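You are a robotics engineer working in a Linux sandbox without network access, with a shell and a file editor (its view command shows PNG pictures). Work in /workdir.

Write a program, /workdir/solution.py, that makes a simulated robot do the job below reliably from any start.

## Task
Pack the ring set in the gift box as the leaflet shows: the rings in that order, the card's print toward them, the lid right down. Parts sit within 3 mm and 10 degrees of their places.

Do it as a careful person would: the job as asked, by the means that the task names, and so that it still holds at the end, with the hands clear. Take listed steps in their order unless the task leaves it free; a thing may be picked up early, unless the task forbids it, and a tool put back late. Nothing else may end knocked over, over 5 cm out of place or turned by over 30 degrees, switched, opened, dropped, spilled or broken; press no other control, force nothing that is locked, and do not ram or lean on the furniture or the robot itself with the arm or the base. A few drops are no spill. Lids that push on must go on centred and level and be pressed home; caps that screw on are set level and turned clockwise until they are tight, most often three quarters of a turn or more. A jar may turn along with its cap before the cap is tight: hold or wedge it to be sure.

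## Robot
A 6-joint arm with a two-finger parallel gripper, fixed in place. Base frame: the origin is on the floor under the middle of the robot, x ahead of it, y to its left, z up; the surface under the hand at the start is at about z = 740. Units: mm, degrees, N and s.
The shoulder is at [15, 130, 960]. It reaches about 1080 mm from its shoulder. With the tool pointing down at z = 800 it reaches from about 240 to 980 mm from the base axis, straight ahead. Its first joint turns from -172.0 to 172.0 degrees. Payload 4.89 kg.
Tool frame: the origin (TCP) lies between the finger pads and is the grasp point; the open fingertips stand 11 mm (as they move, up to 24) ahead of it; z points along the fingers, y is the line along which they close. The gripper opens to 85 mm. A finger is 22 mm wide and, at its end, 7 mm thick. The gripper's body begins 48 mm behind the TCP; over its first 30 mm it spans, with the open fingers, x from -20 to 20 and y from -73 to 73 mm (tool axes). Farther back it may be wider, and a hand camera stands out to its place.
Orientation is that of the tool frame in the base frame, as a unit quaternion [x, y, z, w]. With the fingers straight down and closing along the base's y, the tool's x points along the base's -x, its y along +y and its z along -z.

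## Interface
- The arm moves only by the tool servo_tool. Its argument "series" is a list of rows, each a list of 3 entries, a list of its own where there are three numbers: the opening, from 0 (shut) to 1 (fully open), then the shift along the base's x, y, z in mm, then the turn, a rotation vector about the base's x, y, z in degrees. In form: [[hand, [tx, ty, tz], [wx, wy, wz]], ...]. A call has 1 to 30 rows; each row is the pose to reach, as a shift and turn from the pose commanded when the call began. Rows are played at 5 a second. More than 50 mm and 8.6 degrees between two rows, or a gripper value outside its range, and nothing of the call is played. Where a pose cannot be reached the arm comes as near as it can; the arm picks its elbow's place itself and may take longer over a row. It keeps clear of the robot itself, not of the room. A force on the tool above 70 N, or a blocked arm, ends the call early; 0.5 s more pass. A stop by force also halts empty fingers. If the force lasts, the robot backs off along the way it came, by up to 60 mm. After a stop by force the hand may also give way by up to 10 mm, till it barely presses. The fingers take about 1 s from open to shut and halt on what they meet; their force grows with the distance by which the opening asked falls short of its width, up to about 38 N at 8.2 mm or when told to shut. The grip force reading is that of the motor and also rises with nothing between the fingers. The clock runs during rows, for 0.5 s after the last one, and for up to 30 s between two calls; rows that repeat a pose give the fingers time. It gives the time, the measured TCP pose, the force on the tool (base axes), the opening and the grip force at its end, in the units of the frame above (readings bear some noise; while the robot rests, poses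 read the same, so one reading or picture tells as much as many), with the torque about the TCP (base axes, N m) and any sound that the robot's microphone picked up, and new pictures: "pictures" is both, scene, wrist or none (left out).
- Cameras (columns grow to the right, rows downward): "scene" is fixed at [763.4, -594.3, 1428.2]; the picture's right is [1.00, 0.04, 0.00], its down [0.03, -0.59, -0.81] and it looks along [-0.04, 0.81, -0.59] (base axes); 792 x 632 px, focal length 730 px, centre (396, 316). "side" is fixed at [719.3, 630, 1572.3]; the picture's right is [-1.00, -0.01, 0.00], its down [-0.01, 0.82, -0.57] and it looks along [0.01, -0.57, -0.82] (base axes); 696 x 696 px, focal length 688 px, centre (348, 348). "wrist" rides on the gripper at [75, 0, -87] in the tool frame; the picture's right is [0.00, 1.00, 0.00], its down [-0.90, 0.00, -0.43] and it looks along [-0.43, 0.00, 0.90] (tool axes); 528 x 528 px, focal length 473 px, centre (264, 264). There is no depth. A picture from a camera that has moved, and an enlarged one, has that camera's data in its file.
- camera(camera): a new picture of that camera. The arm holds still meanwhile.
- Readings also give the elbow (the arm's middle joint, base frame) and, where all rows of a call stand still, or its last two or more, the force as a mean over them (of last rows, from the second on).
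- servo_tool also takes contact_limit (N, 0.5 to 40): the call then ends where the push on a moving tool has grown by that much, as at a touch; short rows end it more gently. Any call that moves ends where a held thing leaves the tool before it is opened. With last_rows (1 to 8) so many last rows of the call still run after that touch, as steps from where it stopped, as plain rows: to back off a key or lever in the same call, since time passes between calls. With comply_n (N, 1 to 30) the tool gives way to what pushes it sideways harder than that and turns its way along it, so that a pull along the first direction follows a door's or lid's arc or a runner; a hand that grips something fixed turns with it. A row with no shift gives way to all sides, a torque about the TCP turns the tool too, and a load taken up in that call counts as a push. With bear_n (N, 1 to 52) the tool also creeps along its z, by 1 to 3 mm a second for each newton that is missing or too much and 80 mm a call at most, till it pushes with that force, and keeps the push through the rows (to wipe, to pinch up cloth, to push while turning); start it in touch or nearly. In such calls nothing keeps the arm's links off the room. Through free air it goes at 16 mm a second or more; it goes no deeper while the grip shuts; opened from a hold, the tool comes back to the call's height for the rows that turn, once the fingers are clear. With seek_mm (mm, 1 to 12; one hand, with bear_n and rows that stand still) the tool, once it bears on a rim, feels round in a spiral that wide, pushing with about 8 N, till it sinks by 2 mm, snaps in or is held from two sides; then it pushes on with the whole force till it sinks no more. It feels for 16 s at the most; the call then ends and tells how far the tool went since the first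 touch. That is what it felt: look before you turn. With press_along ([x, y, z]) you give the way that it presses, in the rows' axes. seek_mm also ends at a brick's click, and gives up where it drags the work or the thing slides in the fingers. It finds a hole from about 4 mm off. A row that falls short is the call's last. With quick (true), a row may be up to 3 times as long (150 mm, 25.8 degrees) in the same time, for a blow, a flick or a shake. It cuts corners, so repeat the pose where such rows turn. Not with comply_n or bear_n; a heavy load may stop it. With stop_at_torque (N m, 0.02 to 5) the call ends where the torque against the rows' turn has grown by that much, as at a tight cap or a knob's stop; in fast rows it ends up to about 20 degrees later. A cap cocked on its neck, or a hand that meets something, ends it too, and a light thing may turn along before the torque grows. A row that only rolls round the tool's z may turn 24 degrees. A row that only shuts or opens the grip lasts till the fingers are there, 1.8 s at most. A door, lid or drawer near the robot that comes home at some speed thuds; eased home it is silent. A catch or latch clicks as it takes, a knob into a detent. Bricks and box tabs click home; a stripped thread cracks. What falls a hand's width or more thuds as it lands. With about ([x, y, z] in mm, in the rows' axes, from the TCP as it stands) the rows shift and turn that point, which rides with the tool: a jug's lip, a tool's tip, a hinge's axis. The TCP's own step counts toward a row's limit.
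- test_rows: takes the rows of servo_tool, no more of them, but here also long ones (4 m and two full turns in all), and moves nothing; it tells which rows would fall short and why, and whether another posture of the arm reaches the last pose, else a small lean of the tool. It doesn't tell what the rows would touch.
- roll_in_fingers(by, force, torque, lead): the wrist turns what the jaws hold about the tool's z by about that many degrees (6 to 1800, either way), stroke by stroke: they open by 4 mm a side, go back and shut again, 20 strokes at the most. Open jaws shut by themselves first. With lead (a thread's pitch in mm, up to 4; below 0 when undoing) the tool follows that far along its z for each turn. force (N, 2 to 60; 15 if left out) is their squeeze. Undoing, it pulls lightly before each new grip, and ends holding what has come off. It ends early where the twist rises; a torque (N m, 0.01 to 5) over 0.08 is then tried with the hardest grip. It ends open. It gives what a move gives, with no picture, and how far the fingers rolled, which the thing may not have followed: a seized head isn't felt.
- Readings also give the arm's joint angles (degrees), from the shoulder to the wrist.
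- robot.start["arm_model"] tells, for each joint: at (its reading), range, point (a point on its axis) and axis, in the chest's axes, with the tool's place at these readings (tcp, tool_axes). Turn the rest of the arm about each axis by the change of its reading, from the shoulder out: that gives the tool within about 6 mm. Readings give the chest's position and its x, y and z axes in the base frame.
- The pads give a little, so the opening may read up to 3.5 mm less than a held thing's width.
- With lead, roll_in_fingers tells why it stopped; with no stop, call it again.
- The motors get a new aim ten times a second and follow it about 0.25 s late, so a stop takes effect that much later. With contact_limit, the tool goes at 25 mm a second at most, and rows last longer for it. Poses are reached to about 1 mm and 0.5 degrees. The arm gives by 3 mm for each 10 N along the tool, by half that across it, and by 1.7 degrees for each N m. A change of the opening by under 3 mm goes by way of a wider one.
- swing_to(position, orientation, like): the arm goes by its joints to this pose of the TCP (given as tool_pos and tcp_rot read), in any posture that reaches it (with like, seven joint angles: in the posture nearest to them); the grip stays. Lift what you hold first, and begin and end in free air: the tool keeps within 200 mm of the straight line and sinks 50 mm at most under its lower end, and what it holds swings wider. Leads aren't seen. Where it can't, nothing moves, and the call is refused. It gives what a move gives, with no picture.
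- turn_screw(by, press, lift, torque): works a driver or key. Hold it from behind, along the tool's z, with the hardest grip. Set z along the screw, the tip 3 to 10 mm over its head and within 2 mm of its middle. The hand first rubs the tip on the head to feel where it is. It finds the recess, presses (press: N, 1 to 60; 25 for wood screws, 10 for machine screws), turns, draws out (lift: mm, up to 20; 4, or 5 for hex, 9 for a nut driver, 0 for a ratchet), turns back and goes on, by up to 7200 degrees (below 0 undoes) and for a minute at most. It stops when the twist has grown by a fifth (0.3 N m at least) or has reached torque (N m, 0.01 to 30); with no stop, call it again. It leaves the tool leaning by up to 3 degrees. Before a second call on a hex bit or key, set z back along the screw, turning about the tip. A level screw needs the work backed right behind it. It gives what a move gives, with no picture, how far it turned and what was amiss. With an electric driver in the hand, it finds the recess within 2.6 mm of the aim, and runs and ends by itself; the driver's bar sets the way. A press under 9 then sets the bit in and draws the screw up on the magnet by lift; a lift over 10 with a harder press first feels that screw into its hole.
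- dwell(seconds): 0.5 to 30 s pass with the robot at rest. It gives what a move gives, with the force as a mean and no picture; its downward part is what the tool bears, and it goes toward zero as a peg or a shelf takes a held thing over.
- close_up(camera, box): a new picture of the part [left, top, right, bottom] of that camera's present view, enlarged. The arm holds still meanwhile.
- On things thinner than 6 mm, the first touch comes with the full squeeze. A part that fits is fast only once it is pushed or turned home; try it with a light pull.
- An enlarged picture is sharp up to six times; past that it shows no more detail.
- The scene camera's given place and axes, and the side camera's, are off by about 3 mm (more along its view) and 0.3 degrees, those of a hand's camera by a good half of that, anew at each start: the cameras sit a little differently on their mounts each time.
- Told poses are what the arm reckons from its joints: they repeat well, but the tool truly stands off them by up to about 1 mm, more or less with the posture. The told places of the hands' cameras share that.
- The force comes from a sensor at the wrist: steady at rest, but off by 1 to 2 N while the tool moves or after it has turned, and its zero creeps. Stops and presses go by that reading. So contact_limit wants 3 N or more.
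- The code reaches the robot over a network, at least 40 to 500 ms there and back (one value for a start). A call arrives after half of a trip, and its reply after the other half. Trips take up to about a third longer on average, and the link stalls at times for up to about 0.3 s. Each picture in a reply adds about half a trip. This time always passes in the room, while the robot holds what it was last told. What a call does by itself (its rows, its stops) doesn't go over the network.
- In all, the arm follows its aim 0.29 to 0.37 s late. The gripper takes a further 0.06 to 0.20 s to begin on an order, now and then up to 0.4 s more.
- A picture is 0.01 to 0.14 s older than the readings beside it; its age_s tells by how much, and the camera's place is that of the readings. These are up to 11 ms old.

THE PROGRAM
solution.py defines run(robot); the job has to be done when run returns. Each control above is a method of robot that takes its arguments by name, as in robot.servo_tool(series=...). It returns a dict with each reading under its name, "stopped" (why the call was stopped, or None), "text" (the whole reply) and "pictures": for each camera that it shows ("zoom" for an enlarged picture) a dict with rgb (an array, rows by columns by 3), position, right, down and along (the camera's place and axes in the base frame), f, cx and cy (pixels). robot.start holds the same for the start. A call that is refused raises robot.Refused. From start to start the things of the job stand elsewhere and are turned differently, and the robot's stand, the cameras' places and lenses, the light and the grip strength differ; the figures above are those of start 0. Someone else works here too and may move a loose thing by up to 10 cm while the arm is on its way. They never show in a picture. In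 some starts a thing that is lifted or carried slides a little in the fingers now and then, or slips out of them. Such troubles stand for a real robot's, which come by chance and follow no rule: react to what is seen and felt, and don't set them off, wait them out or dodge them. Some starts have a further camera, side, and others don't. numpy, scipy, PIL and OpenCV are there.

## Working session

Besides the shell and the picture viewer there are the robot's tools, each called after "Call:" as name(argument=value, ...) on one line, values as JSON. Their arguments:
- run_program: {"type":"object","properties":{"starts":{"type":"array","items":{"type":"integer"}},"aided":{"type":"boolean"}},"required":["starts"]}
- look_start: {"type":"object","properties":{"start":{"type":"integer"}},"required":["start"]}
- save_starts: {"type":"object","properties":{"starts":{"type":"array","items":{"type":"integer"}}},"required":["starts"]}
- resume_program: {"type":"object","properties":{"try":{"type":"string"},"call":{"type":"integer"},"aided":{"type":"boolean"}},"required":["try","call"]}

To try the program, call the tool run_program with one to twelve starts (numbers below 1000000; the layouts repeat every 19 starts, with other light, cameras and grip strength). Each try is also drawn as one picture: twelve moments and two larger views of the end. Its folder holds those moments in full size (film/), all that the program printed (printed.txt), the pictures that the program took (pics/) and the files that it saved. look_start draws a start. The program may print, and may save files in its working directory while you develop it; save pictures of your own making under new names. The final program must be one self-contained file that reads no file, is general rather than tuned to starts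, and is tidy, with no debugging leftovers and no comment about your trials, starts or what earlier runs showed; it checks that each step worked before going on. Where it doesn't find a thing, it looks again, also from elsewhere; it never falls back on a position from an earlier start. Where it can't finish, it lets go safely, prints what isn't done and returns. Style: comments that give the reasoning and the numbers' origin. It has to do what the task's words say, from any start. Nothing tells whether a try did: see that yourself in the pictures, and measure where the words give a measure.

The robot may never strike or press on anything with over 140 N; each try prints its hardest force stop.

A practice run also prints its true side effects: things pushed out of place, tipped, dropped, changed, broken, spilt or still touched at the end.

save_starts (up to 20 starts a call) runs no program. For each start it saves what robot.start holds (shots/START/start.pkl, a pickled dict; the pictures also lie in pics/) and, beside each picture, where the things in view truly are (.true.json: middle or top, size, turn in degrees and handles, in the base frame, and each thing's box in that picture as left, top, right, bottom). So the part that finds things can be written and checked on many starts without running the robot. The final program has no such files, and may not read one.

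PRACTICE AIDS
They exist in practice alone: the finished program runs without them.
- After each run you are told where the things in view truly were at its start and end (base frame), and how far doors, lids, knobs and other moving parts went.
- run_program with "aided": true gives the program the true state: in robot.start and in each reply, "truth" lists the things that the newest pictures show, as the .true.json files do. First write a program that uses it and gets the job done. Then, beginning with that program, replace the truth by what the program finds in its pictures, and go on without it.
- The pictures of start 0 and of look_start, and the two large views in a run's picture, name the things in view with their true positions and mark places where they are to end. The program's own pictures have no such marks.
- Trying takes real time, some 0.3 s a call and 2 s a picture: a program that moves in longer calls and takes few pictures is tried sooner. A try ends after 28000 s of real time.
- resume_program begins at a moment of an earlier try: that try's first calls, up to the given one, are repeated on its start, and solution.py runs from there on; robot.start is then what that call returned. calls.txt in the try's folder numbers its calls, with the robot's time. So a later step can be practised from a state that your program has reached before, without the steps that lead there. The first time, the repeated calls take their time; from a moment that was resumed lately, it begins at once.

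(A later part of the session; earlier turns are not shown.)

```bash
cd /workdir/dev; cat src/10_head.py src/40_arm.py
```

```text
"""Pack the ring set in the gift box as the leaflet shows.

The leaflet's steps are followed in order: pad into the box, rings into the pad, card
behind them, lid on. Every fit has only about half a millimetre of play, so each part
is measured by fitting its outline to enlarged pictures, once where it lies and again
in the fingers, and is lowered by feel. A ring that does not stand is stood up first.

Units are mm, degrees and N. A pose is a 4 x 4 matrix, in the base frame unless said.
"""
import contextlib
import copy
import functools
import itertools

import cv2
import numpy as np
from scipy.ndimage import minimum_filter
from scipy.spatial.transform import Rotation

# ---------------------------------------------------------------- sizes of the parts
# Measured in enlarged pictures. Each part's frame lies in its middle, with x along its
# length and z up; y points from the ring slots to the card slot and on to the leaflet.
BOX = np.array([114, 55, 16.0])
BOX_FLOOR = 4.0
PAD = np.array([107, 48, 22.0])
RING_SLOT, RING_SLOT_Y, RING_PITCH, RING_SLOT_DEPTH = (22.1, 4.9), -7.0, 25.5, 11.0
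CARD_SLOT, CARD_SLOT_Y, CARD_SLOT_DEPTH = (62.0, 2.1), 16.0, 11.0
CARD = np.array([60, 1.1, 32.0])
LID, LID_WALL = np.array([114, 55, 37.0]), 2.3
# A ring's frame lies in the middle of its band, y along the finger hole, z to the stone.
# Band and stone are superellipses, given by half sizes and exponent.
BAND, BAND_POWER, BAND_HALF_WIDTH, BAND_WIRE = 10.4, 4.65, 1.8, 0.8
STONE, STONE_POWER, STONE_Z = np.array([7.68, 5.75, 3.45]), 2.7, 13.55
# The board's frame lies in the middle of its top; rack and card holder are part of it.
TABLE_Z = 740.0
BOARD = np.array([500, 200, 12.0])
BOARD_Z = TABLE_Z + BOARD[2]
MAT = (494, 194, .2)
RACK, RACK_AT = np.array([176, 24, 15.0]), (-135, -65, 7.5)
HOLDER, HOLDER_AT = np.array([72, 20, 12.0]), (140, -65, 6)
HOLDER_SLOT_DEPTH = 9.0
LEAFLET, LEAFLET_SLOPE = (420, 297), 63  # an A3 sheet that leans back
# Each stone's range of hue in degrees and its least saturation and brightness, all
# with the board's grey mat taken for white. Wood and gold have hues of 30 to 45.
STONE_COLOURS = {"green": (85, 145, .25, .35), "orange": (5, 25, .58, .75),
                 "purple": (245, 310, .22, .4), "teal": (155, 198, .27, .6),
                 "pink": (315, 359, .11, 1.1)}

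X, Y, Z = np.eye(3)


class Trouble(Exception):
    """A step did not work and may be tried again; the text says what was seen or felt."""


class Stuck(Exception):
    """The job cannot be finished."""


def title(name):
    return f"{name} ring" if name in STONE_COLOURS else name


# -------------------------------------------------------------------------- geometry
def unit(v):
    v = np.asarray(v, float)
    return v / (np.linalg.norm(v, axis=-1, keepdims=True) + 1e-12)


def pose(axes=None, origin=(0, 0, 0)):
    T = np.eye(4)
    if axes is not None:
        T[:3, :3] = axes
    T[:3, 3] = origin
    return T


def shift(x, y, z):
    return pose(None, (x, y, z))


def spin(axis, degrees):
    return pose(cv2.Rodrigues(unit(axis) * np.radians(degrees))[0])


def inv(T):
    return pose(T[:3, :3].T, -T[:3, :3].T @ T[:3, 3])


def apply(T, points):
    return np.asarray(points, float) @ T[:3, :3].T + T[:3, 3]


def nudged(T, step):
    """T shifted by step[:3] and turned about its own origin by the vector step[3:]."""
    return pose(cv2.Rodrigues(np.radians(step[3:]))[0] @ T[:3, :3], T[:3, 3] + step[:3])


def step_between(A, B):
    """The step with which nudged() takes A to B."""
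    turn = Rotation.from_matrix(B[:3, :3] @ A[:3, :3].T).as_rotvec(degrees=True)
    return np.r_[B[:3, 3] - A[:3, 3], turn]


def gap(A, B):
    """Distance and angle between two poses."""
    step = step_between(A, B)
    return np.linalg.norm(step[:3]), np.linalg.norm(step[3:])


def heading(direction):
    return np.degrees(np.arctan2(direction[1], direction[0]))


def tilt(T):
    return np.degrees(np.arccos(np.clip(T[2, 2], -1, 1)))


def level(T):
    return shift(*T[:3, 3]) @ spin(Z, heading(T[:3, 0]))


def turned_like(T, other):
    """T or T turned end for end, whichever is nearer to the other pose."""
    return min((T, T @ spin(Z, 180)), key=lambda A: gap(A, other)[1])


def corners(size):
    return np.array(list(itertools.product((-.5, .5), repeat=3))) * size


def block_distance(points, block):
    """Distance of points from a block (pose, size); below zero inside it."""
    T, size = block
    over = np.abs((points - T[:3, 3]) @ T[:3, :3]) - np.asarray(size) / 2
    return np.linalg.norm(np.maximum(over, 0), axis=-1) + np.minimum(over.max(-1), 0)


def clearance(points, blocks):
    """Distance of each point from the nearest of the blocks."""
    return np.min([block_distance(points, block) for block in blocks], 0, initial=np.inf)


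def hidden(points, eye, blocks):
    """Which of the points have one of the blocks between them and the eye."""
    result = np.zeros(len(points), bool)
    far = np.linalg.norm(eye - points, axis=1) - 15  # short of the camera's own housing
    for T, size in blocks:
        start = (points - T[:3, 3]) @ T[:3, :3]
        way = unit(eye - points) @ T[:3, :3] + 1e-9
        a, b = (np.asarray(size) / 2 - start) / way, (-np.asarray(size) / 2 - start) / way
        enter, leave = np.minimum(a, b).max(1), np.maximum(a, b).min(1)
        result |= (leave > enter) & (leave > .8) & (enter < far)
    return result


def placed(T, blocks):
    return [(T @ local, size) for local, size in blocks]


# -------------------------------------------------------------------------- the hand
FULL_OPENING = 85.0
# The told place of the wrist camera in the tool frame; it looks 25.5 degrees inward.
WRIST_CAMERA = shift(75, 0, -86.8) @ spin(Y, -25.5) @ spin(Z, 90)


def fingertip(opening):
    """How far the tips stand ahead of the TCP: the fingers swing on 57 mm links."""
    return 24.6 - 57.15 + np.sqrt(57.15 ** 2 - (opening / 2 - 5.4) ** 2)


def hand_blocks(opening):
    """The hand as blocks in the tool frame, from its told sizes and its pictures."""
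    tip, inner = fingertip(opening), opening / 2
    blocks = []
    for side in (-1, 1):
        blocks += [(shift(0, side * (inner + 3.5), tip - 19), (22, 7, 38)),     # pad
                   (shift(0, side * (inner + 10), tip - 24), (15, 7, 35)),      # its back
                   (shift(0, side * (inner + 16), tip - 57), (36, 30, 38))]     # knuckle
    return blocks + [(shift(0, 0, -68), (40, 146, 40)),                         # body
                     (shift(0, 0, -135), (76, 76, 114)),                        # wrist
                     (shift(-43, 0, -106), (24, 34, 46)),                       # connector
                     (WRIST_CAMERA @ shift(0, 0, -17), (32, 32, 32))]           # camera


def block_skin(block, spacing):
    """Points all over a block's faces."""
    T, size = block
    ticks = [np.linspace(-.5, .5, int(np.ceil(s / spacing)) + 1) for s in size]
    grid = np.stack(np.meshgrid(*ticks), -1).reshape(-1, 3)
    return apply(T, grid[np.abs(grid).max(1) > .499] * size)


def hand_skin(opening):
    """Points on the hand: close together on the fingers, which go among the parts."""
    return np.concatenate([block_skin(block, 5.5 if min(block[1]) < 10 else 16)
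                           for block in hand_blocks(opening)])


def finger_outline(opening):
    """The edges of the finger pads that the wrist camera sees against the table."""
    tip, lines = fingertip(opening), []
    grazing = unit([tip + 83, 0, 68])  # square to the line of sight over the near corner
    for side in (-1, 1):
        inner, out = Y * side * opening / 2, Y * side
        corner = inner + [6, 0, tip - 5] + 5 * grazing  # the corners have a 5 mm radius
        lines += [line(inner + [-11, 0, tip - 6], inner + [-11, 0, tip - 31], -out, 2),
                  line(inner + [-6, 0, tip], inner + [6, 0, tip], -out, 1.5),
                  line(corner + out, corner + 5.5 * out, grazing, .4),
                  line(inner + 6.6 * out + [11, 0, tip - 5],
                       inner + 6.6 * out + [11, 0, tip - 13], out, 1.5)]
    return lambda eye: joined(*lines)


# --------------------------------------------------------------------------- the arm
class Arm:
    """Moves the tool to poses in the base frame and takes pictures."""

    def __init__(self, robot):
        self.robot = robot
        self.model = robot.start["arm_model"]
        self.chest = pose(None, robot.start["chest position"])
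        self.reading = robot.start
        self.bias = np.zeros(3)  # from the tool's told place to where its camera's puts it
        self.aim = self.measured
        self.opening = min(FULL_OPENING, self.width)
        self.mount_error = {name: pose() for name in robot.start["pictures"]}
        self.lenses = {name: View(p, pose()) for name, p in robot.start["pictures"].items()}
        self.fixed_cameras = [name for name in self.lenses if name != "wrist"]

    @property
    def measured(self):
        return pose(Rotation.from_quat(self.reading["tcp_rot"]).as_matrix(),
                    self.reading["tool_pos"] + self.bias)

    @property
    def width(self):
        return self.reading["gripper_width"]

    def forward(self, angles):
        """The tool's pose, and a point and the axis of each joint, at these angles."""
        T, points, axes = self.chest, [], []
        for angle, at, point, axis in zip(angles, *(self.model[k] for k in ("at", "point", "axis"))):
            points.append(apply(T, point))
            axes.append(T[:3, :3] @ axis)
            turn = spin(axis, angle - at)
            turn[:3, 3] = point - turn[:3, :3] @ point
            T = T @ turn
        tool = pose(np.transpose(self.model["tool_axes"]), self.model["tcp"])
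        return T @ tool, np.array(points), np.array(axes)

    def joints_for(self, tool):
        """Joint angles that reach the pose, elbow up and clear of the stops, or None."""
        swing = heading(tool[:3, 3]) - 10  # the shoulder sits to the left of the first axis
        angles = np.array([swing, 30, 0, 90, 120, 90, swing - heading(tool[:3, 1]) + 90])
        for _ in range(25):
            T, points, axes = self.forward(angles)
            miss = step_between(T, tool)
            if np.abs(miss).max() < .05:
                angles[6] = (angles[6] + 180) % 360 - 180
                low, high = np.transpose(self.model["range"])
                margin = np.where(high > low, 6, -1)
                return angles if ((angles > low + margin) & (angles < high - margin)).all() else None
            rates = np.c_[np.radians(np.cross(axes, T[:3, 3] - points)), axes].T
            step = np.linalg.lstsq(rates, miss, rcond=1e-6)[0]
            angles = angles + step * min(1, 25 / np.abs(step).max())
        return None

    def play(self, poses, **options):
        """Go through the poses, one row each. Gives why the arm stopped early, or None."""
        for first in range(0, len(poses), 20):  # 20 rows turn by less than half a turn
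            chunk = poses[first:first + 20]
            steps = [step_between(self.aim, T) for T in chunk]
            rows = [[float(self.opening / FULL_OPENING), s[:3].tolist(), s[3:].tolist()]
                    for s in steps]
            self.reading = self.robot.servo_tool(series=rows, **options)
            self.aim = chunk[-1]
            if self.reading["stopped"] or gap(self.aim, self.measured)[0] > 8:
                self.aim = self.measured
                return self.reading["stopped"] or "the arm fell short"
        return None

    @staticmethod
    def straight(start, end, stride):
        """Poses along a straight way, at most stride mm and 8 degrees apart."""
        distance, angle = gap(start, end)
        count = int(max(distance / stride, angle / 8)) + 1
        return [nudged(start, step_between(start, end) * (k + 1) / count) for k in range(count)]

    def move(self, tool, stride=15.0, **options):
        return self.play(self.straight(self.aim, tool, stride) + [tool], **options)

    def settle(self, tool, narrow):
        """Come to a pose within 0.2 mm in one direction; joint friction leaves up to 0.7."""
        for _ in range(5):
            self.move(tool, 5)
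            miss = step_between(tool, self.measured)[:3] * [1, 1, 0]
            if abs(miss @ narrow) < .2 and np.linalg.norm(miss) < .45:
                break
            self.aim = shift(*.7 * miss) @ tool
        DEBUG("settled", _, miss)
        self.aim = tool

    def seek(self):
        """Bear down lightly on a rim and feel round for the opening."""
        self.play([self.aim] * 5, bear_n=4, seek_mm=4, press_along=[0, 0, -1])
        self.aim = self.measured

    def travel(self, tool, height):
        """Go up to the height, across and down to the pose.

        The tool turns as the joints would, so the wrist never runs into its stop.
        """
        up, over = (shift(0, 0, max(0, height - T[2, 3])) @ T for T in (self.aim, tool))
        start, end = np.array(self.reading["joint angles"], float), self.joints_for(tool)
        if end is None:
            raise Trouble("a pose is out of the arm's reach")
        for T in (up, over):  # at full stretch the arm has to draw in as it rises
            for _ in range(12):
                if np.hypot(*T[:2, 3]) > 900 and self.joints_for(T) is None:
                    T[:2, 3] *= .995
        count = int(max(gap(up, over)[0] / 35, np.abs(end - start)[3:].max() / 7.5)) + 1
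        across = [up]
        for share in np.arange(1, count) / count:
            axes = self.forward(start + share * (end - start))[0][:3, :3]
            across.append(pose(axes, up[:3, 3] + share * (over - up)[:3, 3]))
        # The arm lags, so it waits for a row at each corner lest it cut it.
        legs = [(self.aim, up, 20), (up, up, 1), *((a, b, 36) for a, b in zip(across, across[1:] + [over])),
                (over, over, 1), (over, tool, 20), (tool, tool, 1)]
        stopped = self.play([T for leg in legs for T in self.straight(*leg)])
        if stopped:
            raise Trouble(stopped.split(";")[0])

    def set_opening(self, opening):
        self.opening = float(np.clip(opening, 0, FULL_OPENING))
        self.play([self.aim])

    def view(self, camera="wrist", around=None, span=None):
        """A new picture; with around and span, enlarged to span mm round that point."""
        lens = self.lenses[camera]
        told = self.aim @ WRIST_CAMERA if camera == "wrist" else lens.told
        lens.camera = told @ self.mount_error[camera]
        if around is None:
            reply = self.robot.camera(camera=camera)
        else:
            around = np.asarray(around, float)
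            # More than six times shows nothing further.
            share = np.clip(span * lens.f / lens.depth(around) / lens.size.min(), 1 / 6, .99)
            half = share * lens.size / 2
            middle = np.clip(lens.project(around), half, lens.size - half)
            box = [int(round(edge)) for edge in np.r_[middle - half, middle + half]]
            reply = self.robot.close_up(camera=camera, box=box)
            # In glaring light an enlargement washes out sooner than the whole picture does.
            if share > .4 and (reply["pictures"]["zoom"]["rgb"].min(2) > 248).mean() > .4:
                reply = self.robot.camera(camera=camera)
        view = View(next(iter(reply["pictures"].values())), self.mount_error[camera])
        if camera == "wrist":  # the camera's place is told more finely than the tool's
            self.aim = view.told @ inv(WRIST_CAMERA)
            self.bias = self.aim[:3, 3] - self.reading["tool_pos"]
        view.blocks = placed(self.aim, hand_blocks(self.width))
        return view
```

```bash
cd /workdir/dev; head -c 29000 src/60_job.py
```

```text
# ----------------------------------------------------------------------------- grips
class Grip:
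    """A way to hold a part: the tool's pose in the part's frame, and how it rates.

    The pads close along `closing` on `point`, which lies `depth` behind the fingertips
    and `aside` off the fingers' middle. They come and go `spare` wider than the part.
    For a pinch, the tips first go on down by feel to what the part lies on.
    """

    def __init__(self, point, closing, approach, width, depth, aside, spare, cost, pinch=False):
        axes = np.stack([np.cross(closing, approach), closing, approach], 1)
        self.planned = pose(axes, point) @ shift(-aside, 0, depth - fingertip(width))
        self.tool = self.planned  # until it is measured in the fingers
        self.width, self.spare, self.cost, self.pinch = width, spare, cost, pinch


def leaning(axis, degrees, way=-Z):
    return apply(spin(axis, degrees), way)


def face_grips(size, depth, spares, offsets, leans, face=Z):
    """Grips across a block from one of its long faces, leaning along its length."""
    closing = np.cross(face, X)
    for way, lean, x, spare in itertools.product((1, -1), leans, offsets, spares):
        # The tips' lower corner is what goes `depth` below the face.
        height = np.abs(face) @ size / 2 - depth + 11 * abs(np.sin(np.radians(lean)))
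        yield Grip(x * X + height * face, way * closing, leaning(closing, lean, -face),
                   np.abs(closing) @ size, 0, 0, spare,
                   .7 * abs(lean) + abs(x) + 10 * (spare < spares[0]))


# (depth, aside) at the corners of the tips: a slanting finger gets low with those alone.
CORNER_HOLDS = [(edge, side * (11 - edge)) for edge in (5, 3.5, 2.6, 2.1, 1.7) for side in (1, -1)]


def stone_grips(leans):
    """Across the stone: the only grip that leaves room for the rings in the next slots."""
    for way, lean, aside, spare in itertools.product((1, -1), leans, (0, 4, -4, 7, -7), (9, 4)):
        yield Grip(Z * STONE_Z, way * Y, leaning(Y, lean), 11, 5, aside, spare,
                   min(abs(lean), 60) / 2 + 2 * abs(aside) + 8 * (spare < 9))


def band_grips():
    """Across the band's two flat sides, from any direction: for rings that lie or lean."""
    for way, lean, height, (depth, aside), spare in itertools.product(
            (1, -1), range(0, 360, 10), (2, 5), CORNER_HOLDS + [(5, 0), (2.5, 0)], (9, 4)):
        yield Grip(Z * height, way * X, leaning(X, lean), 2 * BAND, depth, aside, spare,
                   30 / depth + abs(aside) / 2 + height + 8 * (spare < 9))


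def hoop_grips():
    """Across the band's width, away from the stone: for rings that stand on their side."""
    for way, lean, spare in itertools.product((1, -1), range(90, 271, 15), (9, 4)):
        approach = leaning(Y, lean)
        yield Grip(-4 * Z - 4 * approach, way * Y, approach, 2 * BAND_HALF_WIDTH, 0, 0, spare,
                   25 + 8 * (spare < 9))


def span_grips():
    """Down on a lying ring and across it at any angle: for tight places."""
    band, normals = band_curve(64)
    rim = np.r_[band, stone_surface(normals)] * [1, 0, 1]
    for closing in (leaning(Y, angle) for angle in range(0, 360, 15)):
        ends = rim[np.argsort(rim @ closing)[[0, -1]]]
        width, skew = (round(np.ptp(ends @ way), 1) for way in (closing, np.cross(closing, Y)))
        # A lying ring rests on band and stone, and so slopes by 9 degrees.
        for side, slope, aside, spare in itertools.product((Y, -Y), (-9, 9), (0, 1, -1), (9, 4)):
            if skew < width / 3:  # or it would twist out of the fingers
                yield Grip(ends.mean(0), leaning(X, slope, closing), leaning(X, slope, side), width,
                           2, aside * (8 - skew / 2), spare,
                           30 + 2 * skew + 6 * abs(aside) + 8 * (spare < 9), pinch=True)


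def edge_grips():
    """Across a fallen card, wherever its edges stand free: the tips are too round to pinch it."""
    holds = ((5, 0), (5, 7), (5, -7), (5, 10), (5, -10), (2.6, 8.4), (2.6, -8.4))
    for way, closing, lean, end, (depth, aside), spare in itertools.product(
            (1, -1), (X, Z), np.arange(0, 360, 22.5), (0, .5, -.5, 1, -1), holds, (7, 4)):
        along = X + Z - closing
        yield Grip(end * along * (CARD / 2 - 1.5), way * closing, leaning(closing, lean, Y),
                   closing @ CARD, depth, aside, spare,
                   20 + 8 * abs(end) + abs(aside) + 4 * (5 - depth) + 8 * (spare < 7))


def final_grips(name):
    """The grips with which a part can go into its place; those that lean reach farther."""
    leans, offsets = (0, 10, -10, 20, -20, 32, -32), (0, 12, -12, 25, -25)
    if name == "pad":  # 10 mm of it stand above the box's rim
        return list(face_grips(PAD, 8, (16, 7), offsets, leans))
    if name == "lid":
        return list(face_grips(LID, 20, (16, 7), offsets, leans))
    if name == "card":  # held high, so that the fingers' backs stay above the stones
        return [*face_grips(CARD, 9, (7, 4), offsets[:1], leans), *edge_grips()]
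    return list(stone_grips(range(-45, 46, 15)))


def all_grips(name):
    """Also the grips for moving a part aside, or turning it by up to a right angle."""
    leans = (0, 45, -45)
    if name in STONE_COLOURS:
        more = [band_grips(), span_grips(), hoop_grips(), stone_grips((60, -60, 90, -90))]
    elif name == "card":
        more = [face_grips(CARD, 12, (9,), (0, 12, -12, 24, -24), leans, face) for face in (Z, -Z)]
    else:
        more = [face_grips(SIZES[name], 19, (16, 7), (0, 25, -25), leans, face) for face in (Z, -Z, Y, -Y)]
    return final_grips(name) + list(itertools.chain(*more))


def backed_off(tool, distance):
    """The pose that much higher, moved so that the pads slide along what they held."""
    closing = tool[:3, 1]
    return shift(*distance * unit(Z - closing * closing[2])) @ tool


def slant_cost(tool):
    return (180 - tilt(tool)) ** 2 / 100


@functools.lru_cache(maxsize=None)
def swept_skin(width, spare):
    return np.r_[hand_skin(width + spare), hand_skin(width)]


def tightness(tool, grip, floors, blocks):
    """A cost for the hand's lack of room at a pose; infinite if it has none."""
    skin = swept_skin(grip.width, grip.spare)
    points = apply(tool, skin)
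    if clearance(points, floors).min() < .6:
        return np.inf
    # Parts of the hand far from the tips are known less well, and swing wider.
    doubt = np.clip(-skin[:, 2] / 15, 0, 6)
    room = (clearance(points, blocks) - doubt).min()
    return np.inf if room < .4 else 30 / min(room, 5) - 6


def plan(bench, name, grips, goals, limit=140):
    """The cheapest (grip, goal) under the limit with room for the hand at both ends, or None."""
    part, blocks = bench.things[name], bench.obstacles(name)
    # The arm's idea of height drifts by up to 1 mm over the table. The part rests on
    # board or table, so it shows their height right here.
    low = lowest_point(name, part) - bench.board[2, 3]
    rise = min((low, low + BOARD[2]), key=abs)
    floors = bench.floors(rise if abs(rise) < 2 else 0)
    least, best = limit, None
    ranked = sorted(((grip.cost + slant_cost(part @ grip.tool)
                      + min(slant_cost(goal @ grip.tool) for goal in goals), grip)
                     for grip in grips), key=lambda option: option[0])
    for cost, grip in ranked:
        if cost > least:
            break
        tool = part @ grip.tool
        # With the camera on the hand's lower side, the last look would be a grazing one.
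        cost += tightness(tool, grip, floors, blocks) + 40 * max(0, -tool[2, 0])
        cost += sum(20 * (gap(tool, miss) < np.array([2, 6])).all() for miss in bench.misses)
        if cost >= least or None in (bench.effort(tool), bench.effort(backed_off(tool, 35))):
            continue
        cost += bench.effort(tool) / 60
        angles = bench.arm.joints_for(tool)
        for goal in goals:
            total = cost + tightness(goal @ grip.tool, grip, bench.floors(), blocks)
            effort = bench.effort(goal @ grip.tool, angles) if total < least else None
            if effort is not None and total + effort / 20 < least:
                least, best = total + effort / 20, (grip, goal)
    DEBUG("plan", name, (least, best), part)
    return best


def free_spot(bench, name):
    """The place on the board, near its middle, with the most room round the part."""
    spots = np.array([(x, y, 5) for x in range(-180, 190, 10) for y in range(-60, 60, 10)])
    half = X * (0 if name in STONE_COLOURS else (LID[0] - LID[1]) / 2)
    ends = apply(bench.board, [spots - half, spots, spots + half])
    room = clearance(ends, bench.obstacles(name)).min(0)
    x, y, _ = spots[np.argmax(np.minimum(room, 60) - np.abs(spots[:, 0]) / 12)]
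    return bench.board @ shift(x, y, 0)


def plan_aside(bench, name, grips):
    """Set a part upright on a free spot, or the card in its holder.

    What one grip cannot turn that far is turned part of the way. A ring is laid down, or
    set down leaning by 40 degrees so that it falls flat. Pad and lid go on end or side;
    the card is laid across its holder, where its edges stand free.
    """
    ring = name in STONE_COLOURS
    spots = [free_spot(bench, name) @ spin(Z, yaw) for yaw in range(0, 360, 30 if ring else 180)]
    slots = [bench.card_in_holder @ shift(0, 0, -CARD[2] / 2) @ spin(Z, yaw) for yaw in (0, 180)]
    choices = [(slots if name == "card" else spots, [pose()])]
    if ring:
        lies = pose(bench.things[name][:3, :3])
        toppling = [spin(np.cross(lies[:3, 1], Z), roll) @ lies for roll in (40, -40)]
        choices += [(spots, [spin(X, 81), spin(X, -81)]), (spots, toppling)]
    elif name == "card":
        top = bench.things["holder"] @ shift(0, 0, HOLDER[2] / 2)
        choices += [([top @ spin(Z, 90), top @ spin(Z, -90)], [spin(X, 90), spin(X, -90)]),
                    (slots, [spin(X, 180)])]
    else:
        choices += [(spots, [spin(Y, 90), spin(Y, -90)]),
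                    (spots, [spin(X, roll) for roll in (90, -90, 180)])]
    # Costs above 90 mean a hand that leans by over 50 degrees: those come last.
    for limit, (places, turns) in itertools.product((90, 140), choices):
        goals = [place @ shift(0, 0, -lowest_point(name, turn)) @ turn
                 for place in places for turn in turns]
        if all(gap(goal, bench.things[name])[0] > 8 or gap(goal, bench.things[name])[1] > 20 for goal in goals):
            found = plan(bench, name, grips, goals, limit)
            if found:
                return found
    return None


class Slides:
    """Plans how the lid's rim moves a card that has fallen flat on the mat.

    Set over the card, the lid takes it along to where its top edge stands out over the
    board's front edge. The lid's poses form a grid of 10 degrees by 3 mm by 3 mm.
    """
    OVERHANG = 11  # the fingers need 8 mm; at 16 the card would tip over

    def __init__(self, bench):
        self.board, self.blocks = bench.board, bench.obstacles("card", "lid")
        x, y = np.mgrid[-240:241, -111:112]
        ground = clearance(apply(self.board, np.dstack([x, y, 0 * x + 5])), self.blocks)
        room = []
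        for turn in (spin(Z, yaw) for yaw in range(0, 360, 10)):
            footprint = np.zeros((129, 129), np.uint8)
            footprint[tuple(np.int32(block_skin((turn, LID), 3) + 64.5).T[:2])] = 1
            on_board = (np.abs(x) < 215) & (np.abs(y) < 106 - 40 * abs(turn[1, 0]))
            room.append((cv2.erode(np.float32(ground), footprint) * on_board)[::3, ::3])
        room = np.array(room)
        toll = np.where(room > 1.5, 8 / np.clip(room, 1, 8), np.inf)
        # Ways end facing the front, 36 mm short of it: the last push squares the card up.
        self.cost = np.full(room.shape, np.inf)
        self.cost[18, :, 14] = toll[18, :, 2:14].sum(1)
        for _ in range(120):
            self.cost = np.minimum(self.cost, minimum_filter(self.cost, 3, mode="wrap") + toll)

    def lid_at(self, cell):
        yaw, x, y = cell
        return self.board @ shift(3 * x - 240, 3 * y - 111, LID[2] / 2) @ spin(Z, 10 * yaw)

    def around(self, cell, reach):
        """The cells near that one from which a way leads to the edge, cheapest first."""
        steps = itertools.product((-1, 0, 1), *[range(-reach, reach + 1)] * 2)
        cells = [tuple(np.add(cell, step) % self.cost.shape) for step in steps]
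        return sorted((c for c in cells if self.cost[c] < np.inf), key=lambda c: self.cost[c])

    def to_edge(self, card):
        """The lid's way and the card's last pose; None if the lid does not fit over it."""
        lies = inv(self.board) @ card
        middle = (heading(lies[:3, 2]) - 90) / 10, (lies[0, 3] + 240) / 3, (lies[1, 3] + 111) / 3
        for cell in self.around(np.int32(np.round(middle)), 7):
            inside = apply(inv(self.lid_at(cell)) @ card, corners(CARD))
            if (np.abs(inside) < LID / 2 - LID_WALL - 2)[:, :2].all():
                cells = [cell]
                while self.cost[self.around(cells[-1], 1)[0]] < self.cost[cells[-1]]:
                    cells.append(self.around(cells[-1], 1)[0])
                way = [self.lid_at(cell) for cell in cells]
                end = way[-1] @ shift(0, (BOARD[1] - CARD[2]) / 2 + self.OVERHANG - 69, 0)
                way += Arm.straight(way[-1], end @ shift(0, (LID[1] - CARD[2]) / 2 - LID_WALL, 0), 3)
                face = spin(Y, 180) if card[2, 1] > 0 else pose()
                return way, end @ shift(0, 0, (CARD[1] - LID[2]) / 2) @ face @ spin(X, -90)
        return None

    def clear(self, card):
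        """The same for a push with the lid's corner, to where the lid fits over the card."""
        lengths, slants = (15, 30, 50, 70, 95), (0, 20, -20)
        for slant, length, side in itertools.product(slants, lengths, (X, -X, Z, -Z)):
            push = unit(card[:3, :3] @ leaning(Y, slant, side) * [1, 1, 0])
            end = shift(*length * push) @ card
            if not (self.is_free(Arm.straight(card, end, 5), CARD, -1) and self.to_edge(end)):
                continue
            behind = card[:3, 3] - push * (np.abs(side) @ CARD / 2 + 4) / np.cos(np.radians(slant))
            for yaw in heading(push) + np.r_[45:180:15, 0:45:15]:
                tips = apply(spin(Z, yaw), corners(LID))
                x, y, _ = behind - tips[np.argmax(tips @ push)]
                start = shift(x, y, self.board[2, 3] + LID[2] / 2) @ spin(Z, yaw)
                way = [start] + Arm.straight(start, shift(*(length + 4) * push) @ start, 3)
                on_card = block_distance(apply(card, corners(CARD)) + 5 * Z, (start, LID)).min() < 2
                if self.is_free(way, LID, 1.5) and not on_card:
                    return way, end
        return None

    def is_free(self, way, size, margin):
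        skin = block_skin((pose(), size), 8)
        return all(clearance(apply(T, skin), self.blocks).min() > margin for T in way)


# --------------------------------------------------------------------------- the job
class Packer:
    """Picks the parts up and puts them in their places."""

    def __init__(self, robot):
        self.arm = Arm(robot)
        self.bench = Bench(self.arm)
        self.order = []               # the rings from left to right
        self.packed = []              # the parts seen to be in their places
        self.unseen = set()           # the things that were looked for in vain
        self.held = self.grip = None  # the name of the part in the fingers, and its Grip
        self.source = None            # the pose from which it was taken

    def homes(self, name):
        """Where a part belongs; rings and lid may go in either way round."""
        things = self.bench.things
        if name == "pad":
            return [turned_like(things["box"], self.bench.board) @ PAD_IN_BOX]
        seat = level(things["pad"] @ shift(0, 0, PAD[2] / 2)) @ shift(0, 0, -DEPTHS[name])
        if name == "card":
            return [seat @ shift(0, CARD_SLOT_Y, CARD[2] / 2)]
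        if name == "lid":
            home = seat @ shift(0, 0, LID[2] / 2)
        else:
            home = seat @ shift((self.order.index(name) - 1.5) * RING_PITCH, RING_SLOT_Y, BAND)
        return [home, home @ spin(Z, 180)]

    def is_home(self, name):
        """Well within the task's 3 mm and 10 degrees; pad and lid must lie quite flat."""
        things, limits = self.bench.things, (1.6, 2) if name in ("pad", "lid") else (2.5, 8)

        def within(bounds):
            return any(np.less(gap(things[name], home), bounds).all() for home in self.homes(name))

        if within((7, 10)) and not within(limits):  # the box may have been nudged along with it
            host = "box" if name == "pad" else "pad"
            self.bench.measure(host, things[host][:3, 3], things[host])
        DEBUG("home", name, min((step_between(pose(), inv(home) @ self.bench.things[name]) for home in self.homes(name)), key=np.linalg.norm))
        return within(limits)

    # ---- handling
    def holding(self):
        """The pads give a little, so a held part reads too narrow, by 3.5 mm at most."""
        width = self.grip.width
        return max(width - 3.5, width / 3) < self.arm.width < width + 3

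    def check_hold(self):
        if not self.holding():
            raise Trouble(f"the {title(self.held)} is not in the fingers")

    def clear_of(self, name, tool):
        """The pose above that one at which the fingertips are 10 mm over the part."""
        return backed_off(tool, max(30, highest_point(name, self.bench.things[name]) + 35 - tool[2, 3]))

    def pick(self, name, grip):
        arm, bench = self.arm, self.bench
        part = bench.things[name]
        arm.set_opening(grip.width + grip.spare)
        bench.go(self.clear_of(name, part @ grip.tool))
        # A last look: the part may have been moved, and this posture has its own error.
        view = arm.view("wrist", part[:3, 3], SPANS[name])
        view.blocks += bench.obstacles(name, "lid")
        rating, part = refit(OUTLINES[name], part, view, (.3, .3, .15, .05, .05, .1))
        DEBUG("last", name, rating, part, [view], bench.things[name])
        if rating < (.55 if name in STONE_COLOURS else .3):  # of the card, one edge may show
            raise Trouble(f"the {title(name)} is no longer where it was")
        bench.misses.append(part @ grip.tool)  # until the grip is felt to hold
        for height, stride in ((6, 5), (0, 2)):
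            if arm.move(backed_off(part @ grip.tool, height), stride, contact_limit=6):
                raise Trouble(f"the fingers met something on the way to the {title(name)}")
        if grip.pinch:
            arm.move(backed_off(arm.aim, -5), 1, contact_limit=4)
            arm.move(arm.measured)
            grip.planned = grip.tool = inv(part) @ arm.aim
        arm.set_opening(grip.width - 6)  # squeezes with about 25 N
        self.held, self.grip, self.source = name, grip, part
        del bench.things[name]
        DEBUG("gripped", name)
        self.check_hold()
        bench.misses.pop()
        arm.move(backed_off(arm.aim, 20), 4)
        self.check_hold()

    def sight_target(self, target, held):
        """Look at what the held part goes into or over, with every camera.

        Gives the shift from the target's noted pose to its pose as seen from here, and the
        fixed cameras' pictures, set right on it. So the arm's and cameras' errors drop out.
        """
        arm, bench, name = self.arm, self.bench, self.held
        noted, outline = bench.things[target], OUTLINES[target]
        in_front = bench.obstacles(target, "lid") + placed(held, BLOCKS[name]) * (name != "lid")
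        view = arm.view("wrist", noted[:3, 3], 130)
        view.blocks += in_front
        rating, seen = refit(outline, noted, view, (.3, .3, .05, .01, .01, .1))
        DEBUG("target", target, rating, seen, [view], noted)
        drift, views = seen @ inv(noted) if rating > .55 else pose(), []
        for camera in arm.fixed_cameras:
            view = arm.view(camera, noted[:3, 3] + 20 * Z, max(130, SPANS[name]))
            hand, view.blocks = view.blocks, view.blocks + in_front
            error, _ = fit_mount([view], [(view, OUTLINES[known], drift @ bench.things[known])
                                          for known in {"box", target}])
            DEBUG("fixed", camera, agreement(outline, drift @ noted, [view]), error)
            if agreement(outline, drift @ noted, [view]) > .6:
                arm.mount_error[camera] = error
                view.blocks = hand + bench.obstacles("lid")
                views.append(view)
        if rating < .55 and not views:
            raise Trouble(f"the {target} is no longer where it was")
        return drift, views

    def sight_held(self, goal, target=None):
        """Measure how the part sits in the fingers; gives the goal as now seen.

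        The wrist camera sees a ring or the card only edge-on; over the box the fixed
        cameras add the view from the side.
        """
        arm, name, outline = self.arm, self.held, OUTLINES[self.held]
        views = [arm.view("wrist", (arm.aim @ inv(self.grip.tool))[:3, 3], SPANS[name])]
        guess = arm.aim @ inv(self.grip.tool)
        if target:
            drift, more = self.sight_target(target, guess)
            goal, views = drift @ goal, views + more
        # A domed stone can tip between the pads; any part can slide and swing along them.
        pads = arm.aim @ shift(0, 0, fingertip(self.grip.width) - 4.5)
        tips = [spin(X, a) for a in (range(-12, 13, 3) if name in STONE_COLOURS else [0])]
        slides = [shift(x, 0, z) @ spin(Y, swing)
                  for x in (-4, 0, 4) for z in (-4, 0, 4) for swing in (-25, -12, 0, 12, 25)]
        tip, twist = (4, 1.5) if name in STONE_COLOURS else (.1, .1)
        tight, loose = (.7, .2, .7, tip, 3, twist), (2, .2, 2, tip, 8, 2 * twist)
        rating, part = best_fit(outline, [guess], views, CLOSE, tight, pads)
        around = arm.aim @ inv(self.grip.planned)
        for moves, reaches, freedom in ((tips, CLOSE, tight), (slides, NARROWING[4:], loose),
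                                        (tips, CLOSE, tight)):
            guesses = [pads @ move @ inv(pads) @ around for move in moves]
            _, other = best_fit(outline, guesses, views, reaches, freedom, pads)
            other = best_fit(outline, [other], views, CLOSE, tight, pads)
            if other[0] > rating + .04:
                rating, part = other
            if rating > SURE[name] - .1:
                break
            around = part if moves is slides else around
        DEBUG("held", name, rating, part, views, guess)
        if rating < SURE[name] / 2:
            raise Trouble(f"the {title(name)} does not show in the fingers")
        self.grip.tool = inv(part) @ arm.aim
        return goal

    def carry(self, goal, above):
        tool = shift(0, 0, above) @ goal @ self.grip.tool
        hanging = max(T[2, 3] - lowest_point(self.held, T @ inv(self.grip.tool))
                      for T in (self.arm.aim, tool))
        self.bench.go(tool, hanging)
        self.check_hold()

    def lower(self, goal, depth):
        """Bring the part down by feel, into an opening that deep. Tells whether it went in."""
        arm, tool = self.arm, goal @ self.grip.tool
        if arm.move(shift(0, 0, depth + 4) @ tool, 3, contact_limit=4):
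            return False
        arm.settle(shift(0, 0, depth + 2.5) @ tool, goal[:3, 1])
        # The arm gives by 1.2 mm before the touch is felt, hence the aim below the seat.
        arm.move(shift(0, 0, -2.5) @ tool, 1, contact_limit=4)
        DEBUG("lowered", self.held, step_between(tool, arm.measured))
        # Only the card, held by its flat faces, can be rubbed about without tipping.
        if self.held == "card" and depth and abs((arm.measured - tool)[2, 3] - depth) < 4:
            arm.seek()
            DEBUG("sought", self.held, step_between(tool, arm.measured))
        if 1.5 < (arm.measured - tool)[2, 3] < depth - 4:  # it has entered but rubs
            arm.move(shift(0, 0, -3) @ tool, 1, contact_limit=10)
            DEBUG("pushed", self.held, step_between(tool, arm.measured))
        short = (arm.measured - tool)[2, 3]
        arm.move(arm.measured)  # take the load off, or the hand springs down as it opens
        return short < depth / 3

    def let_go(self):
        arm, name = self.arm, self.held
        self.bench.things[name] = arm.aim @ inv(self.grip.tool)
        self.bench.ways[name], self.held = (self.source[:3, 3], arm.aim[:3, 3]), None
        arm.set_opening(self.grip.width + self.grip.spare)
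        arm.move(self.clear_of(name, arm.aim), 6)

    def insert(self, goal, depth, target):
        """Put the held part into an opening, trying a little to each side if it lands on the rim."""
        # The lid has to pass over the card and the rings first.
        above = depth + (CARD[2] - CARD_SLOT_DEPTH + 6 if self.held == "lid" else 10)
        self.carry(goal, above)
        for x, y in ((0, 0), (0, 0), (0, .6), (0, -.6), (.8, 0), (-.8, 0), (0, 1.2), (0, -1.2)):
            seen = self.sight_held(goal, target)
            if gap(shift(0, 0, above) @ seen @ self.grip.tool, self.arm.aim)[1] > 3:
                self.arm.move(shift(0, 0, above) @ seen @ self.grip.tool, 3)  # it had swung
                seen = self.sight_held(goal, target)
            if self.lower(seen @ shift(x, y, 0), depth):
                self.let_go()
                return
            self.arm.move(shift(0, 0, above) @ seen @ self.grip.tool, 3)
            self.check_hold()
        raise Trouble(f"the {title(self.held)} does not go in")

    def set_down(self, goal, into_holder=True):
        if into_holder and self.held == "card" and abs(goal[2, 1]) < .5:
            self.insert(goal, HOLDER_SLOT_DEPTH, "holder")
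            return
        self.carry(goal, 15)
        with contextlib.suppress(Trouble):  # if it does not show, it is set down by feel alone
            self.sight_held(goal)
        self.check_hold()
        self.lower(goal, 0)
        self.let_go()

    def touch_lid(self, tool, force):
        """Go down on the lid with shut fingers. Gives their tips' height, or None with no touch."""
        arm, above = self.arm, self.clear_of("lid", tool)
        arm.set_opening(0)
        self.bench.go(above)
        met = arm.move(tool, 1.5, contact_limit=force)
        height = apply(arm.measured, Z * fingertip(0))[2]
        DEBUG("pressed", "lid", height)
        arm.move(above, 6)
        return height if met else None

    def press_lid_home(self):
        """Press on the lid's middle. Tells whether its top is then felt to be right down."""
        things, home = self.bench.things, self.homes("lid")[0]
        tool = min((home @ grip.tool for grip in face_grips(LID, 8, (0,), (0,), (0,))),
                   key=lambda T: gap(T, self.arm.aim)[1])
        height = self.touch_lid(tool, 15)
        if height is None:
            raise Trouble("the lid is not felt on the box")
        proud = height - highest_point("lid", home)
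        things["lid"] = shift(0, 0, proud) @ things["lid"]
        return abs(proud) < 2

    def empty_hand(self, put_back=False):
        """After a mishap: get clear, and set what is still in the fingers aside or back."""
        arm, bench, name = self.arm, self.bench, self.held
        arm.play([arm.aim] * 4)  # fingers that have lost a part take a while to shut
        if name and not self.holding():
            bench.ways[name], self.held = (self.source[:3, 3], arm.aim[:3, 3]), None
            arm.set_opening(arm.width + self.grip.spare)
        arm.move(backed_off(arm.aim, 30), 6)
        if self.held:
            bench.things[name] = arm.aim @ inv(self.grip.tool)
            found = not put_back and plan_aside(bench, name, [self.grip])
            del bench.things[name]
            self.set_down(found[1] if found else self.source, into_holder=bool(found))

    def move_aside(self, name):
        found = plan_aside(self.bench, name, all_grips(name))
        if found:
            self.pick(name, found[0])
            self.set_down(found[1])
        return bool(found)

    def slide_card(self):
        """The fingertips ride over a flat card, but the lid's rim moves it. Tells whether it can."""
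        arm, bench = self.arm, self.bench
        card, slides = bench.things["card"], Slides(bench)
        on_mat = abs(card[2, 1]) > .98 and abs(card[2, 3] - bench.board[2, 3]) < 4
        slide = on_mat and (slides.to_edge(card) or slides.clear(card))
        if not slide:
            return False
        bench.locate("lid")
        for way in (slide[0], [T @ spin(Z, 180) for T in slide[0]]):
            # Held by its top 8 mm, so that the fingers pass over the pad.
            grips = [grip for grip in face_grips(LID, 8, (16, 7), (0,), (0, 15, -15, 30, -30))
                     if all(bench.effort(T @ grip.tool) is not None for 
```

```bash
cd /workdir/dev; tail -c +29001 src/60_job.py
```

```text
T in way[::2])]
            found = plan(bench, "lid", grips, way[:1])
            if found:
                break
        else:
            return self.move_aside("lid")
        self.pick("lid", found[0])
        self.carry(way[0], 15)
        self.sight_held(way[0])
        self.lower(way[0], 0)
        # Half a millimetre below the touch, the rim bears on the mat with 1 to 2 N.
        hold = shift(0, 0, (arm.aim - way[0] @ self.grip.tool)[2, 3] - .5) @ self.grip.tool
        bench.things["card"], bench.ways["card"] = slide[1], (card[:3, 3], slide[1][:3, 3])
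        tools = [T @ hold for leg in zip(way, way[1:]) for T in arm.straight(*leg, 5)]
        if arm.play(tools, contact_limit=10):
            raise Trouble("the lid met something on the mat")
        DEBUG("slid", "card", slide[1][:3, 3])
        self.empty_hand()
        return True

    def advance(self, name):
        """Put a part in its place, or else do what makes that possible."""
        things = self.bench.things
        found = plan(self.bench, name, final_grips(name), self.homes(name))
        if found and name == "lid" and not self.touch_lid(things[name] @ found[0].tool, 4):
            things[name] = things[name] @ spin(X, 180)  # clear as it is, it looks the same upside down
        elif found:
            self.pick(name, found[0])
            self.insert(found[1], DEPTHS[name], "box" if name == "pad" else "pad")
        elif not (self.move_aside(name) or name == "card" and self.slide_card()):
            self.make_room(name)

    def make_room(self, name):
        """Move the nearest loose part aside, if loose parts are what keeps the fingers off."""
        things, cleared = self.bench.things, copy.copy(self.bench)
        loose = sorted(set(self.steps) & set(things) - {name, *self.packed},
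                       key=lambda other: gap(things[name], things[other])[0])
        cleared.things = {other: T for other, T in things.items() if other not in loose}
        for other in loose if plan_aside(cleared, name, all_grips(name)) else ():
            if gap(things[name], things[other])[0] < 130 and self.move_aside(other):
                return
        raise Trouble(f"the fingers can get no hold of the {title(name)}")

    def take_stock(self):
        """Look over the table, and measure each thing that is not where it was last seen."""
        bench = self.bench
        bench.survey()
        names = [name for name in ("pad", "box", *STONE_COLOURS, "card", "lid")
                 if not (bench.still_there(name) if name in bench.things else name in self.unseen)]
        for name in names:
            DEBUG("stock", name)
            try:
                bench.locate(name, self.hint(name))
            except Stuck:  # it is looked for again when it is needed
                self.unseen.add(name)
        for name in {"box", "pad"} - set(bench.things):
            raise Stuck(f"the {name} is not to be seen")

    def hint(self, name):
        """Where a part is if it has dropped into its place, or has been moved with the box."""
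        things = self.bench.things
        if name == "box":
            return things["pad"] @ inv(PAD_IN_BOX) if self.packed and "pad" in things else None
        known = ("box" if name == "pad" else "pad") in things
        return self.homes(name)[0] if known and name in self.bench.ways else None

    def pack(self, name):
        """Work on a part until it is seen to be in its place."""
        bench, stale = self.bench, name not in self.packed
        for _ in range(14):
            try:
                if self.held:
                    self.empty_hand()
                if stale:
                    self.take_stock()
                    stale = False
                bench.locate(name, self.hint(name))
                if self.is_home(name) and (name != "lid" or self.press_lid_home()):
                    return
                self.advance(name)
            except Trouble as trouble:
                print(f"Trying again: {trouble}.")
                stale = True
            bench.overview = []
        raise Stuck(f"the {title(name)} could not be put in its place")

    @property
    def steps(self):
        return ["pad", *self.order, "card", "lid"]

    def run(self):
        self.order = self.bench.get_bearings()
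        print("The leaflet's order:", ", ".join(self.order))
        for name in self.steps:
            if name == "lid":  # what it will cover has to be right first
                for earlier in self.packed:
                    self.pack(earlier)
            self.pack(name)
            self.packed.append(name)
            print(f"The {title(name)} is in its place.")


def run(robot):
    packer = Packer(robot)
    try:
        packer.run()
    except (Stuck, Trouble, robot.Refused) as trouble:
        missing = [title(name) for name in packer.steps if name not in packer.packed]
        print(f"Giving up: {trouble}. Not packed: {', '.join(missing)}.")
        for put_back in (False, True):
            with contextlib.suppress(Trouble, robot.Refused):
                packer.empty_hand(put_back)
```

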